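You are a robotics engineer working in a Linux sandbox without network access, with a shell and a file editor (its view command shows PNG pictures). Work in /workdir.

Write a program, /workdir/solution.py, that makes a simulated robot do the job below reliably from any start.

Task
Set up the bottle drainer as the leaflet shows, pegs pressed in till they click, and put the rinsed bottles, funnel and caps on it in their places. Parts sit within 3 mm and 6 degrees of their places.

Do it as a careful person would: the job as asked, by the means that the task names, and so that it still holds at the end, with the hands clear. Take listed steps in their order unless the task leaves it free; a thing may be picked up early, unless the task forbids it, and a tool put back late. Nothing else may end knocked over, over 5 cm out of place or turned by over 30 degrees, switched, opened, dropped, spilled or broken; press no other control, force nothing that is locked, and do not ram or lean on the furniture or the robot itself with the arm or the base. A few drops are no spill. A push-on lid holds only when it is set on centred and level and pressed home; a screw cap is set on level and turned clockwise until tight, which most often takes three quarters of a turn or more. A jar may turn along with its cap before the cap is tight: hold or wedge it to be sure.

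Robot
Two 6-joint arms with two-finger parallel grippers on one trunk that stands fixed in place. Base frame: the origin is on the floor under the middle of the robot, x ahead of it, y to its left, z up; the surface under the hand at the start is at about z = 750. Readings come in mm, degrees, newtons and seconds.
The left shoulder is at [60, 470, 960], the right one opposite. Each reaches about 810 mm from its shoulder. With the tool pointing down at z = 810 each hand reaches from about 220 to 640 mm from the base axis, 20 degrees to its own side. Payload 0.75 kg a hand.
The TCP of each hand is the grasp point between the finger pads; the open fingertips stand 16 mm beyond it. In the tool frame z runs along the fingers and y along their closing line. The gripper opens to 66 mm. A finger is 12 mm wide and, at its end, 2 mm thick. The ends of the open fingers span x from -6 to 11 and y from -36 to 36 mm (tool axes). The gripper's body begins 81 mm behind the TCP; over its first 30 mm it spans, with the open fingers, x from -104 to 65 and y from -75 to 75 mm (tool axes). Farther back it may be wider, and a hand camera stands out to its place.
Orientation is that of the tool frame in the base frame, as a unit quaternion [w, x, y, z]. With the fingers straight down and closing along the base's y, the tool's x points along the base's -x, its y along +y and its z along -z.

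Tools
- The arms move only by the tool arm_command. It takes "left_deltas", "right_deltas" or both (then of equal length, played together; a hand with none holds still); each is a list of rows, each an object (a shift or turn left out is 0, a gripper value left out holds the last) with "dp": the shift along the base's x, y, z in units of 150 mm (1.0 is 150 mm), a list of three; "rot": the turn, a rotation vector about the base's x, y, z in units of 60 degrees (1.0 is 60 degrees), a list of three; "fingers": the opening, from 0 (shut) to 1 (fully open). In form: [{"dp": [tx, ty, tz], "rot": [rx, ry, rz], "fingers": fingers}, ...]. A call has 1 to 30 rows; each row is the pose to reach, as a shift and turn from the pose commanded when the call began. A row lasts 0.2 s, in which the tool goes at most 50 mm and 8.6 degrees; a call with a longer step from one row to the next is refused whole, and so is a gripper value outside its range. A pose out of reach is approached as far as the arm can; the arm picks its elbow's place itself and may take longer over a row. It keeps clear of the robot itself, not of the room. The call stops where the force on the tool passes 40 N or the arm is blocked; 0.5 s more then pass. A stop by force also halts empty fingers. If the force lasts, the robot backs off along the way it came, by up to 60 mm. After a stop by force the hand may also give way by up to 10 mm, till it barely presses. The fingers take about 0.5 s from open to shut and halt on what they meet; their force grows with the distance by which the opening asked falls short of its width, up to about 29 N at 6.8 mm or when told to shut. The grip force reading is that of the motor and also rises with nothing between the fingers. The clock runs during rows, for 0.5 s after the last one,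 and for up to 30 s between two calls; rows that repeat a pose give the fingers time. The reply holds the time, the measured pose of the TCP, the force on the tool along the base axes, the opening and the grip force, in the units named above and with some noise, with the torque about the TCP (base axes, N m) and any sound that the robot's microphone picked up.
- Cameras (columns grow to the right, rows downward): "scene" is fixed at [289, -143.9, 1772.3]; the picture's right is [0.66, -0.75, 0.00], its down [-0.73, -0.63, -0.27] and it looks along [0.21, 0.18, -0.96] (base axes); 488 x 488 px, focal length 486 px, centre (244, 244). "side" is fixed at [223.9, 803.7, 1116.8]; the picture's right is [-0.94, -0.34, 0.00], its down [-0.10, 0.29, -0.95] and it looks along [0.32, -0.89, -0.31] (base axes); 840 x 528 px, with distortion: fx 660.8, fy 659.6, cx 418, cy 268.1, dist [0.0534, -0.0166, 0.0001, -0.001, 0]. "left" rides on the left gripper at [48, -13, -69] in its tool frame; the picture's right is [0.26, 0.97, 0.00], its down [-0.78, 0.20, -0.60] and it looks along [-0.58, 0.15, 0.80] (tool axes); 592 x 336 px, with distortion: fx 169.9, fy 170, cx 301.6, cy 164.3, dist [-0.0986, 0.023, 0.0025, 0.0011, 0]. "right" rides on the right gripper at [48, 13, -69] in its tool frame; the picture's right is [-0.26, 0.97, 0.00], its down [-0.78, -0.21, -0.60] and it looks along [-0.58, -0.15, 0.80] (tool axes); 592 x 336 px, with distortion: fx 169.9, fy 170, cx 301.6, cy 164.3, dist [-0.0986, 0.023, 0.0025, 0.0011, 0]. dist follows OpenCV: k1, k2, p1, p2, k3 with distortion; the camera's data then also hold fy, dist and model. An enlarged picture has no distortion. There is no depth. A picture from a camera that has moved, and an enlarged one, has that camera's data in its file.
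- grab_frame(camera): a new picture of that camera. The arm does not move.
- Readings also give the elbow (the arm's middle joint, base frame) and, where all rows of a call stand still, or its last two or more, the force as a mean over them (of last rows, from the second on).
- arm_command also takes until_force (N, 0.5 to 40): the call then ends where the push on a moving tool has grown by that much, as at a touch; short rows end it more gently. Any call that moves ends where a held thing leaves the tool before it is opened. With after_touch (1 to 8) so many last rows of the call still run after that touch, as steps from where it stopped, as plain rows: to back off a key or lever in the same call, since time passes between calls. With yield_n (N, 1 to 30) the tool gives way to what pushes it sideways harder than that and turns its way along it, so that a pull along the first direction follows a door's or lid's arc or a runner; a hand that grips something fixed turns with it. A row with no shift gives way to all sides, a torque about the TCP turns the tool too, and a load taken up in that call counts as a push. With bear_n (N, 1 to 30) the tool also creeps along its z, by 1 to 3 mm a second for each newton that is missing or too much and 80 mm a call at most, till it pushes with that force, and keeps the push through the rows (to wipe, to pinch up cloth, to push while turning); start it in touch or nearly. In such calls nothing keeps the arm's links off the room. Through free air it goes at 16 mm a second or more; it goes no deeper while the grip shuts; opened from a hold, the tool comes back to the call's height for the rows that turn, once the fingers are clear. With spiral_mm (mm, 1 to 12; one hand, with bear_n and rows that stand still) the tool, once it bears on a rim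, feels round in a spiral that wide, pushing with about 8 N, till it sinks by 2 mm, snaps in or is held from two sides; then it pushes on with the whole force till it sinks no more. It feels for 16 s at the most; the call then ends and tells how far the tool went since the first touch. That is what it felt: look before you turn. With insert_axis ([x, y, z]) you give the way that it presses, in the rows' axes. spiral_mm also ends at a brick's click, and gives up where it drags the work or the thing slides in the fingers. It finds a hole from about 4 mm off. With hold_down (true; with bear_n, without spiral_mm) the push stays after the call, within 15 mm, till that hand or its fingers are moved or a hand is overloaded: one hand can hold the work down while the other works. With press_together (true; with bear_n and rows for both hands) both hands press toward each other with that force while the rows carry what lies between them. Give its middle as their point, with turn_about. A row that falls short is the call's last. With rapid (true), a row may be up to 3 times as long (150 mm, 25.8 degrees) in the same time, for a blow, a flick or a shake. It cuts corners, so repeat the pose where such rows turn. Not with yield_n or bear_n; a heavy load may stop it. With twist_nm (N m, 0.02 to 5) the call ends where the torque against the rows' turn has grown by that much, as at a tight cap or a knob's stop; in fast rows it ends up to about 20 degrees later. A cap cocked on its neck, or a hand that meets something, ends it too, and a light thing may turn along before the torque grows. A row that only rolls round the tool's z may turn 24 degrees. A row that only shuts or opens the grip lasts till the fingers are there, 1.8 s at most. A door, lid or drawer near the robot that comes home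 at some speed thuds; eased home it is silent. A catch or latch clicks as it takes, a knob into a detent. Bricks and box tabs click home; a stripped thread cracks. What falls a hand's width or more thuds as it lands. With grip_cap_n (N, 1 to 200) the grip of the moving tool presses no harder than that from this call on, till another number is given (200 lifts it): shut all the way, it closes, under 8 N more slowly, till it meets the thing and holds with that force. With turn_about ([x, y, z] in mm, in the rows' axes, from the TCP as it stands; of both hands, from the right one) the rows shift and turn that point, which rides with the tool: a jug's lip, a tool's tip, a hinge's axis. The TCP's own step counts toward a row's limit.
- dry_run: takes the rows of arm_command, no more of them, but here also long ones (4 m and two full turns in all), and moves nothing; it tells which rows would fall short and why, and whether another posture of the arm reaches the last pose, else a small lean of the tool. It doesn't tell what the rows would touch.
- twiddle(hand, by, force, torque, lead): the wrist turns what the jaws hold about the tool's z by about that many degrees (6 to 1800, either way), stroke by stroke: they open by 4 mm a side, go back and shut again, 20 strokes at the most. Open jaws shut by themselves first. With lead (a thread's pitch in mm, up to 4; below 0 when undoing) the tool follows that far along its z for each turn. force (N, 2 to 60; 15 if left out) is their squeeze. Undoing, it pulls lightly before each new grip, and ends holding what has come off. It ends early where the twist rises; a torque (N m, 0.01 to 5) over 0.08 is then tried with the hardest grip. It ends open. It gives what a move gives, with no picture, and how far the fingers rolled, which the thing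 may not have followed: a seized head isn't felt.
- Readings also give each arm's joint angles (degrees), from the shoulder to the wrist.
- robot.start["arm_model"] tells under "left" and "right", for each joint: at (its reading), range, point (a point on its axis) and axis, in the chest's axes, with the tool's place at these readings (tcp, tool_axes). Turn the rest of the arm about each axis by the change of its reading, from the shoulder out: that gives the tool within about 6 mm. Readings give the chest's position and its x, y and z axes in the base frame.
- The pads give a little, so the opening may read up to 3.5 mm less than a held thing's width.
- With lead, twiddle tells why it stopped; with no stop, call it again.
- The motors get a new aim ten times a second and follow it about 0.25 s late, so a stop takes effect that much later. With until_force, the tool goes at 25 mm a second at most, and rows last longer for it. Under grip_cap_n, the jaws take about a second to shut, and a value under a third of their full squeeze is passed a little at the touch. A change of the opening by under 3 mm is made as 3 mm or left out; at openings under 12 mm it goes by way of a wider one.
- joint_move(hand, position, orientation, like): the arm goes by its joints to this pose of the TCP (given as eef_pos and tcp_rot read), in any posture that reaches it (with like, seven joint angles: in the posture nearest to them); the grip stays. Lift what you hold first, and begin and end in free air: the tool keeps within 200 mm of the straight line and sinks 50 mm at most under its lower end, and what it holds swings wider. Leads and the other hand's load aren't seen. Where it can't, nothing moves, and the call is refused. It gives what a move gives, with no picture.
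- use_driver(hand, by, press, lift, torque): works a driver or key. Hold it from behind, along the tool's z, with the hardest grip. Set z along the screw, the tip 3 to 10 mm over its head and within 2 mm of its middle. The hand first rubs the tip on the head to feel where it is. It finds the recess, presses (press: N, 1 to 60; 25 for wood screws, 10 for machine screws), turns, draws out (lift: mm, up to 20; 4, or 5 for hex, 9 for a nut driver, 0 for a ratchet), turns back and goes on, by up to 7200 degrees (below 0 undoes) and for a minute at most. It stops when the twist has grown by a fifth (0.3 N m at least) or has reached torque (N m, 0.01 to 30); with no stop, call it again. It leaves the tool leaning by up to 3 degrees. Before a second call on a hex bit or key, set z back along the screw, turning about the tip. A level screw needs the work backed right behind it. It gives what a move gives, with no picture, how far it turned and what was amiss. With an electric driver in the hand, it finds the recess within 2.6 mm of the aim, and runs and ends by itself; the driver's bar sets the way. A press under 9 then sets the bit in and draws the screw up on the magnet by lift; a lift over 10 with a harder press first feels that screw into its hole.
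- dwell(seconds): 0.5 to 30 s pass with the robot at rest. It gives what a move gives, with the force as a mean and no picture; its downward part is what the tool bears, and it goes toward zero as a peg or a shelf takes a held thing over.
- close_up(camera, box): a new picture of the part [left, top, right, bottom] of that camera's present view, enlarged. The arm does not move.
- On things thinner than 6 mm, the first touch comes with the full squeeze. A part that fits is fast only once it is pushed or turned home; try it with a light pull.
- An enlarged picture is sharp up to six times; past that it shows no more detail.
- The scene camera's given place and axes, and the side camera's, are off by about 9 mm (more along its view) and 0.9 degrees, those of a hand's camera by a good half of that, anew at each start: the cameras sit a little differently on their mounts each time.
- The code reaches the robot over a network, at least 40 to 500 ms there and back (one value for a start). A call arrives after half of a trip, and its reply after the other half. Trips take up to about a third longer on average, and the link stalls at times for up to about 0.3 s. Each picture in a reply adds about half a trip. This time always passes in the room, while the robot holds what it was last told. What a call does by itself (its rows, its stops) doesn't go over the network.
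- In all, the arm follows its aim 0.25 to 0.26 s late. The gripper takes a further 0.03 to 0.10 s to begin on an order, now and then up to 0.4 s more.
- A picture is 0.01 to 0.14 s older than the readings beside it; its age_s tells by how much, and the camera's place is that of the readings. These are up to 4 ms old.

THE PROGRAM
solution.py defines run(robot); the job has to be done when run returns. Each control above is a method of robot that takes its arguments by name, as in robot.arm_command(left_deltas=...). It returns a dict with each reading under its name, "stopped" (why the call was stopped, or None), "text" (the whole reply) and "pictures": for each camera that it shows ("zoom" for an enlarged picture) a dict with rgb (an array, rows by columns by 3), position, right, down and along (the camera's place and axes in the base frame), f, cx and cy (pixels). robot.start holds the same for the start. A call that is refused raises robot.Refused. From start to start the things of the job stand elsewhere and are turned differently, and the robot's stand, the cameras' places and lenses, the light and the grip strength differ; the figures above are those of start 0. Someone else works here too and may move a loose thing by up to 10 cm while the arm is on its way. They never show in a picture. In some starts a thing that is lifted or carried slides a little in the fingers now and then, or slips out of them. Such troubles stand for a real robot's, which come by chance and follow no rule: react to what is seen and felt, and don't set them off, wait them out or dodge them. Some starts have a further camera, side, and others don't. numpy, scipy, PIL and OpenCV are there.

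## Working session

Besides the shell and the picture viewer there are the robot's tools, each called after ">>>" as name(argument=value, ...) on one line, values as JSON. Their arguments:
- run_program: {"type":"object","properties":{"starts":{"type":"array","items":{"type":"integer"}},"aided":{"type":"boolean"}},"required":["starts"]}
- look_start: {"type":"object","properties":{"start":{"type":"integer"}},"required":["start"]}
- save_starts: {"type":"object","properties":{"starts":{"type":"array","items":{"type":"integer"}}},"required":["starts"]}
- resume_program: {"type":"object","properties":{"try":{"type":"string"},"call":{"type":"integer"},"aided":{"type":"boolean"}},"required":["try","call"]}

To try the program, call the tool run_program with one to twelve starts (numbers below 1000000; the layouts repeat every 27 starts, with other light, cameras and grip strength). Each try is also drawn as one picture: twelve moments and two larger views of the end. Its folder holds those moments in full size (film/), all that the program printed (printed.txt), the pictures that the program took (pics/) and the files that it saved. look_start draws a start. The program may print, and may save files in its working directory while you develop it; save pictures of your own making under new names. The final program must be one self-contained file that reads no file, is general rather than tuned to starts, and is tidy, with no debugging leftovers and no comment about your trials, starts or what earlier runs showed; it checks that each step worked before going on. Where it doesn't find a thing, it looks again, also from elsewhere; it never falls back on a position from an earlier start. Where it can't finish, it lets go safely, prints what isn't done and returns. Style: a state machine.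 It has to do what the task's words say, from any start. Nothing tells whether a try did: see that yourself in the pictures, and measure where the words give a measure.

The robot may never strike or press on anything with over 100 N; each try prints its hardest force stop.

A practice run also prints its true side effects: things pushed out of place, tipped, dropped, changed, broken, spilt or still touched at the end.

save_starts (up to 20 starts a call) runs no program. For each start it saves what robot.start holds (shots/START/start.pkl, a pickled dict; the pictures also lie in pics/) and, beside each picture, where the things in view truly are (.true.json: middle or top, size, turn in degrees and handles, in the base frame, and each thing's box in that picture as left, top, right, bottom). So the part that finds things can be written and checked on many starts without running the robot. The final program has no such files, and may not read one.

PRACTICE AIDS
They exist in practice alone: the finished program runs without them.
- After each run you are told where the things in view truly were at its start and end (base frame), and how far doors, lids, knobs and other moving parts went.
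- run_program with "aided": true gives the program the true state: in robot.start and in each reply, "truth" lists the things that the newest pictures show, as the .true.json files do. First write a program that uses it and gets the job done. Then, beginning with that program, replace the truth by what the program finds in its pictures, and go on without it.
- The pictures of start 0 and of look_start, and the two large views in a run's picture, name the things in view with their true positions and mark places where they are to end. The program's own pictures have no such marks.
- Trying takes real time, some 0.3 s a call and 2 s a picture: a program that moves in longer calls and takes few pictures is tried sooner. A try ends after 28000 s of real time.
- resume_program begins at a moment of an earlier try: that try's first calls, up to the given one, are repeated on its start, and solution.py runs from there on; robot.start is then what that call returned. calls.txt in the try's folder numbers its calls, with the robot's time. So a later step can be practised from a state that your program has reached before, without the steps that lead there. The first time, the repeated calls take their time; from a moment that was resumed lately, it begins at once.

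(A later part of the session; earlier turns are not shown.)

```bash
cd /workdir/src; cat d_arm.py f_eyes.py
```

```text
# ---------------------------------------------------------------- the arms

LIMITS = np.array([[-160, 160], [-95, 65], [40, 160], [-166, 166], [14, 120], [-166, 166]], float)
STIFFNESS = np.array([1.2, 3.3, 4.5, .8, .8, .5])     # N m per degree
RUN_UP = np.array([1.2, 3.5, 1.5, 1.2, 1.2, 1.2])     # from how far a joint comes to rest repeatably
NIMBLE = np.array([1, .25, 1, .5, .5, .3])            # how well a joint takes small steps
ARM_FREEDOM = np.array([1, .7, .7, 3, 2, 3, 5, 5, 7, .6, .6, .6, 1.5, 1.5, 1.5, .4, .4])
OPEN = 66.0


def links(q):
    """Frames of the six joints and of the tool, from the shoulder."""
    q = np.moveaxis(np.asarray(q, float), -1, 0)
    frames = [spin(Z, q[0])]
    for step in (spin(Y, q[1]), shift(59.55, 0, 300) @ spin(Y, q[2]), shift(0, 0, 300) @ spin(Z, q[3]),
                 spin(Y, q[4]), spin(Z, q[5]), shift(0, 0, 199.74)):
        frames.append(frames[-1] @ step)
    return frames


def angles(tool):
    """Joint angles for a tool pose from the shoulder: elbow up, wrist bent forward. NaN if out of reach."""
    wrist = at(tool) - 199.74 * tool[..., :3, Z]
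    upper, offset = np.hypot(59.55, 300), np.arctan2(59.55, 300)
    cosine = (norm(wrist) ** 2 - upper ** 2 - 300 ** 2) / (600 * upper)
    bend = np.arccos(np.where(np.abs(cosine) < 1, cosine, np.nan))
    lean = np.arctan2(norm(wrist[..., :2]), wrist[..., Z]) - np.arctan2(300 * np.sin(bend), upper + 300 * cosine)
    q = np.degrees([np.arctan2(wrist[..., Y], wrist[..., X]), lean - offset, bend + offset])
    m = spin(Y, -q[1] - q[2]) @ spin(Z, -q[0]) @ tool
    hand = np.degrees([np.arctan2(m[..., Y, Z], m[..., X, Z]), np.arccos(np.clip(m[..., Z, Z], -1, 1)),
                       np.arctan2(m[..., Z, Y], -m[..., Z, X])])
    return np.moveaxis(np.concatenate([q, hand]), 0, -1)


def torques(q, point, force, joints=6):
    """Joint torques in N m from a force at a point, which is given from the shoulder."""
    frames = links(q)
    return np.array([np.cross(point - at(frame), force) @ frame[:3, axis] / 1000 * (k < joints)
                     for k, (frame, axis) in enumerate(zip(frames, (Z, Y, Y, Z, Y, Z)))])


def give(q):
    """By how much the joints sag under the arm's weight, and by how much their friction lets them trail."""
    frames = links(q)
    loads = ((at(frames[2]), 6.5, 2), (at(frames[3]), 5.5, 3), (carry(frames[6], [[-5, 0, -90]])[0], 6.5, 6))
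    torque = sum(torques(q, point, [0, 0, -weight], joints) for point, weight, joints in loads)
    return (torque * [0, .18, .075, .67, .25, 5] + [0, .11, .146, 0, -.07, 0],
            np.abs(torque) * [0, .075, 0, 0, 0, 0] + [.15, .58, .3, .1, .18, .1])


def hand_balls(side, opening):
    """The gripper as balls (x, y, z, radius) in the tool frame."""
    balls = []
    for z in (14.5, 12, 9, 5, 0, -6, -13, -22, -33, -45, -57):
        low, high, thick = (np.interp(-z, [-16, 0, 45, 60], values) for values in
                            ([-4, -8, -26, -23], [7, 11, 26, 23], [2, 8, 27, 22]))
        radius = thick / 2
        for x in np.linspace(low + radius, high - radius, int((high - low) / thick) + 1):
            balls += [(x, way * (opening / 2 + radius), z, radius) for way in (1, -1)]
    balls += list(grid([-32, -10, 12], np.linspace(-63, 63, 8), [-81], [14]))
    balls += [(52, -13 * side, -78, 15), (32, -8 * side, -83, 9), (-100, 0, -112, 27), (-68, 0, -122, 18),
              (-45, 0, -120, 18), (-8, 0, -115, 33), (0, 0, -150, 30), (0, 0, -180, 36), (0, 0, -205, 36)]
    return np.array(balls, float)


def carry_balls(pose, balls):
    centres = carry(pose, balls[:, :3])
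    return np.concatenate([centres, np.broadcast_to(balls[:, 3:], centres.shape[:-1] + (1,))], -1)


class Arm:
    """One arm. Joint angles are as they are read; poses are the true ones, after calibration."""

    def __init__(self, robot, name):
        self.robot, self.name, self.side = robot, name, 1 if name == 'left' else -1
        self.shoulder = shift(60, 470 * self.side, 960)
        self.errors = 0 * ARM_FREEDOM   # of the joints (6), the camera's mount (6) and the base (5)
        self.sounds, self.partner = '', None
        self.read(robot.start)
        self.mount = inv(self.shoulder @ links(self.q)[-1]) @ camera_pose(robot.start['pictures'][name])
        self.mount[:3, 3] = 47.7, -12.65 * self.side, -69.3
        self.aim, self.way, self.trim = self.q.copy(), np.zeros(6), np.zeros(6)
        self.engaged = None             # the shape that the fingers are round
        self.held = self.grip = None    # the thing in the fingers and its pose in the tool frame

    def read(self, reply):
        self.reply = reply
        self.sounds += ' '.join(line for line in reply['text'].splitlines() if line.startswith('heard'))
        self.opening = reply[self.name + '_opening']
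        q = np.array(reply[self.name + '_joint angles'])[[0, 1, 3, 4, 5, 6]]
        q[[0, 3, 5]] *= -self.side
        tool = shift(reply[self.name + '_eef_pos'])
        tool[:3, :3] = Rotation.from_quat(np.roll(reply[self.name + '_tcp_rot'], -1)).as_matrix()
        poses = self.shoulder @ links(q + np.r_[np.zeros((1, 6)), .01 * np.eye(6)])[-1]
        misses = change(poses, tool) / [.1, .1, .1, .06, .06, .06]
        slope = (misses[0] - misses[1:]) / .01
        self.q = q + np.linalg.solve(slope @ slope.T + np.eye(6) / .06 ** 2, slope @ misses[0])

    def base(self, errors):
        return self.shoulder @ twist([*errors[12:], 0])

    def frames(self, q, errors=None):
        errors = self.errors if errors is None else errors
        base = self.base(errors)
        return [base @ frame for frame in links(q + errors[:6])]

    def tool(self, q=None):
        return self.frames(self.q if q is None else q)[-1]

    def load(self):
        """The pose of the held thing."""
        return self.tool() @ self.grip

    def camera(self, q=None, errors=None):
        errors = self.errors if errors is None else errors
        return self.frames(self.q if q is None else q, errors)[-1] @ self.mount @ twist(errors[6:12])

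    def joints(self, tool):
        return angles(inv(self.base(self.errors)) @ tool) - self.errors[:6]

    def balls(self, q=None, opening=None, load=True):
        """The hand, what it holds and the forearm as balls in the world."""
        frames = self.frames(self.q if q is None else q)
        hand = hand_balls(self.side, self.opening if opening is None else opening)
        if load and self.held:
            hand = np.r_[hand, carry_balls(self.grip, self.held.shape.balls)]
        forearm = grid([0], [0], np.arange(-300, -20, 45), [34])
        return np.concatenate([carry_balls(frames[-1], hand), carry_balls(frames[3], forearm)], -2)

    def send(self, path, opening=None, **options):
        """Commands a list of joint angles, in as many rows as they need."""
        rows = [self.aim]
        for q in path:
            for count in range(1, 200):
                part = np.linspace(rows[-1], q, count + 1)
                poses = links(part)[-1]
                steps = change(poses[:-1], poses[1:])
                if norm(steps[:, :3]).max() < 48 and norm(steps[:, 3:]).max() < 8.3:
                    break
            rows += list(part[1:])
        grip = {} if opening is None else {'fingers': float(np.clip(opening / OPEN, 0, 1))}
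        while len(rows) > 1:
            poses = links(rows[:31])[-1]
            steps = change(poses[0], poses[1:])
            count = int(np.cumprod(norm(steps[:, 3:]) < 168).sum())
            deltas = [dict(grip, dp=list(step[:3] / 150), rot=list(step[3:] / 60)) for step in steps[:count]]
            reply = self.robot.arm_command(**{self.name + '_deltas': deltas}, **options)
            rows = rows[count:]
            self.aim = rows[0]
            for arm in (self, self.partner):
                arm.read(reply)
            if reply['stopped']:
                for arm in (self, self.partner):
                    arm.rest_at(arm.q - give(arm.q)[0])
                raise Trouble(f'the {self.name} arm was stopped: {reply["stopped"]}')

    def rest_at(self, q):
        """Gives the arm an absolute aim, since a stopped call leaves the last one unknown."""
        tool = self.shoulder @ links(q)[-1]
        like = np.insert(q * [-self.side, 1, 1, -self.side, 1, -self.side], 2, 0)
        turn = np.roll(Rotation.from_matrix(tool[:3, :3]).as_quat(), 1)
        self.aim, self.way, self.trim = q.copy(), np.zeros(6), np.zeros(6)
        try:
            self.read(self.robot.joint_move(hand=self.name, position=list(at(tool)), orientation=list(turn),
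                                            like=list(like)))
        except self.robot.Refused:
            self.aim = self.q.copy()

    def command(self, q):
        sag, trail = give(q)
        return q - sag + trail * self.way - self.trim

    def commands(self, path):
        """What takes the joints along a path, making up for sag and friction."""
        commands, last = [], self.q + self.aim - self.command(self.q)
        for q in path:
            self.way = np.clip(self.way + (q - last) / .15, -1, 1)
            commands.append(self.command(q))
            last = q
        return np.array(commands)

    def follow(self, path, opening=None):
        self.send(self.commands(path), opening)

    def line(self, start, goal, pace):
        """Joint angles along a straight line of the tool, pace mm apart."""
        path = self.joints(between(start, goal, int(norm(at(goal) - at(start)) / pace) + 1))
        if not np.isfinite(path).all() or np.abs(np.diff(np.r_[[self.q], path], axis=0)).max() > 45:
            raise Trouble(f'the {self.name} arm cannot go straight there')
        return path

    def glide(self, offset, pace=8.0):
        """Shifts the tool along a straight line."""
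        self.follow(self.line(self.tool(), shift(offset) @ self.tool(), pace))

    def steer(self, tool, pace=6.0):
        """Goes straight on to a pose, and notes by how much the joints miss it."""
        path = self.line(self.tool(), tool, pace)
        self.follow(np.r_[path, path[-1:]])
        self.trim = self.trim + .5 * np.clip(self.q - path[-1], -1, 1)

    def settle(self, tool, onward, within=1.2, rounds=2, path=(), opening=None):
        """Brings the tool to rest at a pose, each joint arriving the way that it has to go on."""
        q, ahead = self.joints(tool), self.joints(shift(onward) @ tool)
        if not np.isfinite(q + ahead).all():
            raise Trouble(f'the {self.name} arm cannot reach there')
        way = np.where(np.abs(ahead - q) > .1, np.sign(ahead - q), 1.0)
        back = -way * RUN_UP
        away = at(self.tool(q + back + 2 * give(q)[1] * way)) - at(tool)
        back += (q - ahead) * max(0, (away @ onward / norm(onward) + 3) / norm(onward))
        for _ in range(rounds):
            self.way = way
            aim = self.command(q)
            path = [waypoint - give(waypoint)[0] for waypoint in path]
            self.send(path + [aim + back * k / 6 for k in (6, 6, 5, 4, 3, 2, 1, 0, 0)], opening)
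            self.trim = self.trim + .6 * np.clip(self.q - q, -1.5, 1.5)
            path = ()
            if norm(at(self.tool()) - at(tool)) < within:
                break

    def creep(self, tool, point, within=.6, rounds=6):
        """Nudges the joints till a point in the tool frame is straight over or under where a tool pose has it."""
        weight = np.array([1, 1, .15, .6, .6, .3]) ** 2
        for _ in range(rounds):
            poses = self.tool(self.q + np.r_[np.zeros((1, 6)), .01 * np.eye(6)])
            misses = change(poses @ shift(point), tool @ shift(point))
            if norm(misses[0, :2]) < within:
                break
            slope = (misses[0] - misses[1:]) / .01
            step = np.linalg.solve(slope * weight @ slope.T + np.diag((1.2 / NIMBLE) ** 2), slope * weight @ misses[0])
            step[1] = max(step[1], 0)
            way = np.clip(self.way + step / .1, -1, 1)
            nudge, self.way = .8 * step + .7 * give(self.q)[1] * (way - self.way), way
            self.send([self.aim + nudge] * 2)
        self.trim = self.trim + self.command(self.q) - self.aim

    def push(self, aims, point, forces):
        """Commands joint angles together with the deflections that press down at a point."""
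        per_newton = torques(self.q + self.errors[:6], point - at(self.shoulder), [0, 0, -1]) / STIFFNESS
        self.send(aims + np.outer(forces, per_newton))

    def ease(self):
        """Stops pressing."""
        self.way, self.trim = np.zeros(6), np.zeros(6)
        self.send(np.linspace(self.aim, self.command(self.q), 4)[1:])

    def open(self, opening, rows=1):
        self.send([self.aim] * rows, opening)

    def close(self, shape):
        """Closes the fingers, gently on a soft thing, and tells whether they hold it."""
        self.send([self.aim], 0, grip_cap_n=14 if shape.soft else 200)
        return self.holds(shape)

    def holds(self, shape):
        return shape.width - (9 if shape.soft else 5) < self.opening < shape.width + 3

    def squeeze(self, shape, pose):
        """How the fingers flatten a soft thing at a pose, in the thing's frame."""
        grip = inv(self.tool()) @ pose
        return inv(grip) @ np.diag([1, min(1, (self.opening + 1.2) / shape.width) if shape.soft else 1, 1, 1]) @ grip
# ---------------------------------------------------------------- looking

RESTING = [8, 8, .8, .4, .4, 5]         # how far a guess may be off: along and about x, y and z
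LEANING = [8, 8, 5, 6, 6, 6]
UNMOVED = [2, 2, 2, 3, 3, 3]
STEADY = [1, .7, 1, .7, 1, 1]
IN_HAND = [4, 1, 4, 1.5, 5, 3]
SLIPPED = [8, 1, 8, 3, 8, 5]
SEATED = [3, 3, 2, 3, 3, 5]
LEANING_ONLY = [.2, .2, .2, 2, 2, .1]
SUNK = {'peg': 1.3, 'rail': 0}          # up to what height over its floor a thing's contour does not show
SURE = .65                              # the support of a fit that has found its thing
ARMS_APART = 2, .6                      # by how much the two arms may disagree, in mm and degrees
FLAT = [3, 3, .5, .03, .03, 1]          # the deck in the scene camera, in the idle hand's and in the working hand's
ASKEW = [3, 3, 1.5, .3, .3, 1]
CLOSE_BY = [2, 2, 1.5, .25, .25, .3]
WORKPLACE = (480, -50), (190, 200)      # the middle and half size of where the drainer may stand
REGIONS = {'left': ((-260, 160), (90, 480)), 'middle': ((-260, 160), (-200, 200)), 'right': ((-270, 140), (-480, -90))}


class Eyes:
    """Takes pictures and finds things in them."""

    def __init__(self, robot, arms, room):
        self.robot, self.arms, self.room = robot, {arm.name: arm for arm in arms}, room
        self.scene = camera_pose(robot.start['pictures']['scene'])
        self.white = {camera: np.array([212., 212., 192.]) for camera in ('scene', 'left', 'right')}

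    def look(self, camera, points, whole=False):
        """A view of some points, enlarged as far as they allow; the arms are masked out."""
        pose = self.scene if camera == 'scene' else self.arms[camera].camera()
        first = self.robot.start['pictures'][camera]
        size, local = np.array(first['rgb'].shape[1::-1]), carry(inv(pose), points)
        local[:, Z] = np.maximum(local[:, Z], np.abs(local[:, :2]).max(1) / 2)
        pixels = cv2.projectPoints(local, np.zeros(3), np.zeros(3), lens(first), first.get('dist'))[0][:, 0]
        low, high = np.clip(pixels.min(0) - 8, 0, size), np.clip(pixels.max(0) + 8, 0, size)
        half = size * max(((high - low) / size).max(), 1 / 6) / 2
        if whole or half[X] > .42 * size[X]:
            picture = self.robot.grab_frame(camera=camera)['pictures'][camera]
        else:
            middle = np.clip((low + high) / 2, half + .01, size - half - .01)
            picture = self.robot.close_up(camera=camera, box=[*middle - half, *middle + half])['pictures']['zoom']
        view = View(picture, pose, self.white[camera])
        view.camera = camera
        view.hide_balls(np.concatenate([arm.balls(load=False) + [0, 0, 0, 1.5 if arm.name == camera else 4]
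                                        for arm in self.arms.values()]))
        return view

    def without_clutter(self, view, thing=None, point=None, deck=None):
        """The view with the other things masked out, or those that may cover a thing at a point or blend with it."""
        cover = np.zeros(view.clear.shape, np.uint8)
        for other in self.room.things:
            pose = self.room.pose(other, deck)
            if pose is not None and (thing is None or other not in (thing, thing.base)):
                middle = carry(pose, [other.shape.middle])[0]
                if (point is None or other.colour == thing.colour
                        or norm(middle - at(view.pose)) < norm(point - at(view.pose))):
                    cover |= view.silhouette(other.shape, pose)
        return view.masked(cover, 5)

    def fit(self, views, thing, guess, spread, reach=6.0):
        """Fits a thing; where a hand holds it, spread is along that tool's axes."""
        middle, about, squeeze = carry(guess, [thing.shape.middle])[0], None, np.eye(4)
        for arm in self.arms.values():
            if arm.held is thing:
                about, squeeze = arm.tool(), arm.squeeze(thing.shape, guess)
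        views = [self.without_clutter(view, thing, middle) for view in views]
        floor = self.room.floor(middle) + SUNK[thing.shape.kind] if thing.shape.kind in SUNK else 0
        return Fit(views, thing.shape, thing.colour, guess, spread, about, reach, squeeze, floor)

    def best_fit(self, views, thing, starts):
        """Fits a thing from one start after the other, till a fit is beyond doubt; near the first is likelier."""
        def merit(fit):
            return fit.support * ramp(fit.seen, 0, 40) - .15 * ramp(thing.shape.apart(fit.pose, starts[0][0]), 1, 6)
        fits = []
        for start in starts:
            if not fits or max(map(merit, fits)) < .85:
                fits.append(self.fit(views, thing, *start))
        return max(fits, key=merit)

    def fit_loose(self, views, thing, guess, spread=RESTING):
        nearby = [(shift(offset) @ guess, spread, 3.5) for offset in grid([0, -6, 6], [0, -6, 6], [0])]
        return self.best_fit(views, thing, [(guess, np.minimum(spread, UNMOVED), 3), (guess, spread, 6)] + nearby
                             + [(guess, LEANING, 9)])

    def fit_seated(self, views, thing):
        """Fits a thing on the drainer; a peg that is home can only lean."""
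        pose = self.room.pose(thing)
        if thing.clicked:
            views = [self.without_clutter(view, thing, at(pose)) for view in views]
            return Fit(views, thing.shape, thing.colour, pose, LEANING_ONLY, pose, 4, floor=DECK + SUNK['peg'])
        return self.fit_loose(views, thing, pose, SEATED)

    def fit_held(self, views, arm, spread=IN_HAND):
        """Fits what a hand holds, also where it has swung or slid between the fingers."""
        swung = [(arm.tool() @ spin(Y, swing) @ arm.grip, SLIPPED, 13) for swing in (0, 10, -10, 22, -22, 36, -36)]
        return self.best_fit(views, arm.held, [(arm.load(), spread, 1 + spread[X]), (arm.load(), IN_HAND, 3)] + swung)

    def fit_deck(self, view, guess, spread, reach):
        return Fit([self.without_clutter(view, deck=guess)], DRAINER, 'white', guess, spread, guess, reach)

    def search_deck(self, view, middle, half, turns, spread):
        """Finds the drainer in a view from a rough idea of where it is."""
        hits = spot(view, DRAINER, 'white', shift(0, 0, DECK) @ spin(Z, turns), middle, half)
        if not any(thing.seat is not None for thing in self.room.things):
            self.white[view.camera] = whiteness(view, hits[0][1])
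            view.rgb = (view.raw / self.white[view.camera]).astype(np.float32)
        guesses = [pose for _, pose in hits[:3]] + ([] if self.room.deck is None else [self.room.deck])
        return max((self.fit_deck(view, pose, spread, 12) for pose in guesses), key=lambda fit: fit.support)

    def find_drainer(self, camera):
        """Whether a camera finds the drainer; the scene camera's first sight of it also levels that camera."""
        room, first = self.room, self.room.deck is None
        middle, half = WORKPLACE if first else (room.centre - [45, 0], (75, 130))
        view = self.look(camera, grid([240, 740], [-340, 250], [TABLE]))
        tilted = first or camera != 'scene'
        free = np.array([1, 1, tilted, tilted, tilted, 1]) + .03
        turns = np.arange(-24, 25, 4) + (0 if first else yaw(room.deck))
        fit = self.search_deck(view, middle, half, turns, free * [15, 15, 12, 1, 1, 4])
        fit = self.fit_deck(self.look(camera, around(DRAINER, fit.pose, 15)), fit.pose, free * [5, 5, 9, 1, 1, 2], 4)
        if fit.support < .75 or fit.seen < 80:
            return False
        room.deck = level(fit.pose, DECK)
        if first:
            room.centre = at(room.deck)[:2]
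            self.scene = room.deck @ inv(fit.pose) @ self.scene if camera == 'scene' else self.scene
        return True

    def bounds(self, name):
        return np.array(REGIONS[name], float) + self.room.centre[:, None]

    def region(self, name, camera='scene'):
        """A view of a part of the table, with its middle and half size."""
        limits = self.bounds(name)
        return self.look(camera, grid(*limits, [TABLE, TABLE + 60])), limits.mean(1), np.ptp(limits, axis=1) / 2 - 20

    def find_tray(self, region, shape, colour):
        view, middle, half = region
        hits = spot(view, shape, colour, shift(0, 0, TRAY_RIM) @ spin(Z, np.arange(-12, 13, 3)), middle, half)
        fits = [Fit([view], shape, colour, pose, [8, 8, 2, .4, .4, 6], reach=5) for _, pose in hits[:3]]
        pose = max(fits, key=lambda fit: fit.support).pose
        self.room.add_tray(shape, pose)
        return pose

    def search(self, regions, thing, fallen, enough):
        """The pose of a thing in some regions, on a spot where nothing known lies; None if it is not there."""
        shape, fits = thing.shape, []
        for view, middle, half in regions:
            rests = shift(0, 0, TRAY) @ attitudes(shape, fallen)
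            hits = spot(self.without_clutter(view), shape, thing.colour, rests, middle, half, 3)
            for score, pose in hits[:12 if fallen else 6]:
                centre = carry(pose, [shape.middle])
                seen = view.back(view.project(centre)[0], centre[0, Z] + self.room.floor(centre[0]) - TRAY)
                if score > .15:
                    fits.append(self.fit([view], thing, shift((seen - centre)[0]) @ pose, RESTING, reach=5))
        fits = [fit for fit in fits if fit.seen > 40 and fit.support > enough]
        return max(fits, key=lambda fit: fit.support).pose if fits else None

    def find_trays(self, regions):
        """Puts the trays and the pegs' holder in the room; gives the poses of the parts tray and the holder."""
        self.room.trays = []
        self.find_tray(regions['left'], BOTTLE_TRAY, 'black')
        tray = self.find_tray(regions['right'], PARTS_TRAY, 'blue')
        holder = level(tray, HOLDER_TOP) @ shift(69, 0, 0)
        holder = level(Fit([regions['right'][0]], HOLDER, 'black', holder, RESTING).pose, HOLDER_TOP)
        self.room.trays += [solid.placed(holder) for solid in HOLDER.solids]
        return tray, holder

    def find_parts(self):
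        """Finds whatever is neither in its place nor in a hand: as it was laid out, or as it has fallen."""
        room, regions = self.room, {name: self.region(name) for name in REGIONS}
        tray, holder = self.find_trays(regions)
        held = [arm.held for arm in self.arms.values()]
        loose_things = [thing for thing in room.things if thing.seat is None and thing not in held]
        for thing in loose_things:
            thing.pose = None if thing.slot is None else holder @ shift(0, thing.slot, 0)
            if thing.tries and thing.pose is None:
                fit = self.fit_loose(regions['middle'][:1], thing, room.deck @ thing.place, SEATED)
                thing.seat = inv(room.deck) @ fit.pose if fit.support > .75 and fit.seen > 30 else None
        for fallen, enough in ((False, .75), (True, .75), (True, .6)):
            for thing in loose_things:
                if room.pose(thing) is None and (fallen or thing.shape.kind != 'peg'):
                    names = regions if fallen else ['right' if thing.shape in (CAP, RAIL) else 'left']
                    thing.pose = self.search([regions[name] for name in names], thing, fallen, enough)
        if not room.backdrop:
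            room.add_backdrop(tray)

    def compare(self, arm, thing, pose):
        """Three cameras' views of a thing near the deck, shifted so that they agree on where the deck is."""
        room, found = self.room, False
        points = np.r_[around(DRAINER, room.deck, 0), around(thing.shape, pose, 5)]
        height = carry(pose, [thing.shape.middle])[0, Z] - DECK
        views = [self.look(camera, points, camera == arm.name) for camera in ('scene', arm.partner.name, arm.name)]
        for view, spread, least in zip(views, (FLAT, ASKEW, CLOSE_BY), (60, 60, 80)):
            fit = self.fit_deck(view.masked(view.silhouette(thing.shape, pose), 15), room.deck, spread, 2 * spread[X])
            own = view.camera == arm.name
            if fit.seen > least and fit.support > .75:
                if not found and (view.camera == 'scene' or norm(at(fit.pose) - at(room.deck)) > 3):
                    room.deck = level(fit.pose, DECK)
                view.pose, found = room.deck @ inv(fit.pose) @ view.pose, True
                view.doubt = (.5, .15) if own else (.5 + .007 * height, .5)
            else:
                view.doubt = (.8, .25) if own else ARMS_APART
        if not found:
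            raise Trouble('the drainer is not where it was')
        return views
```

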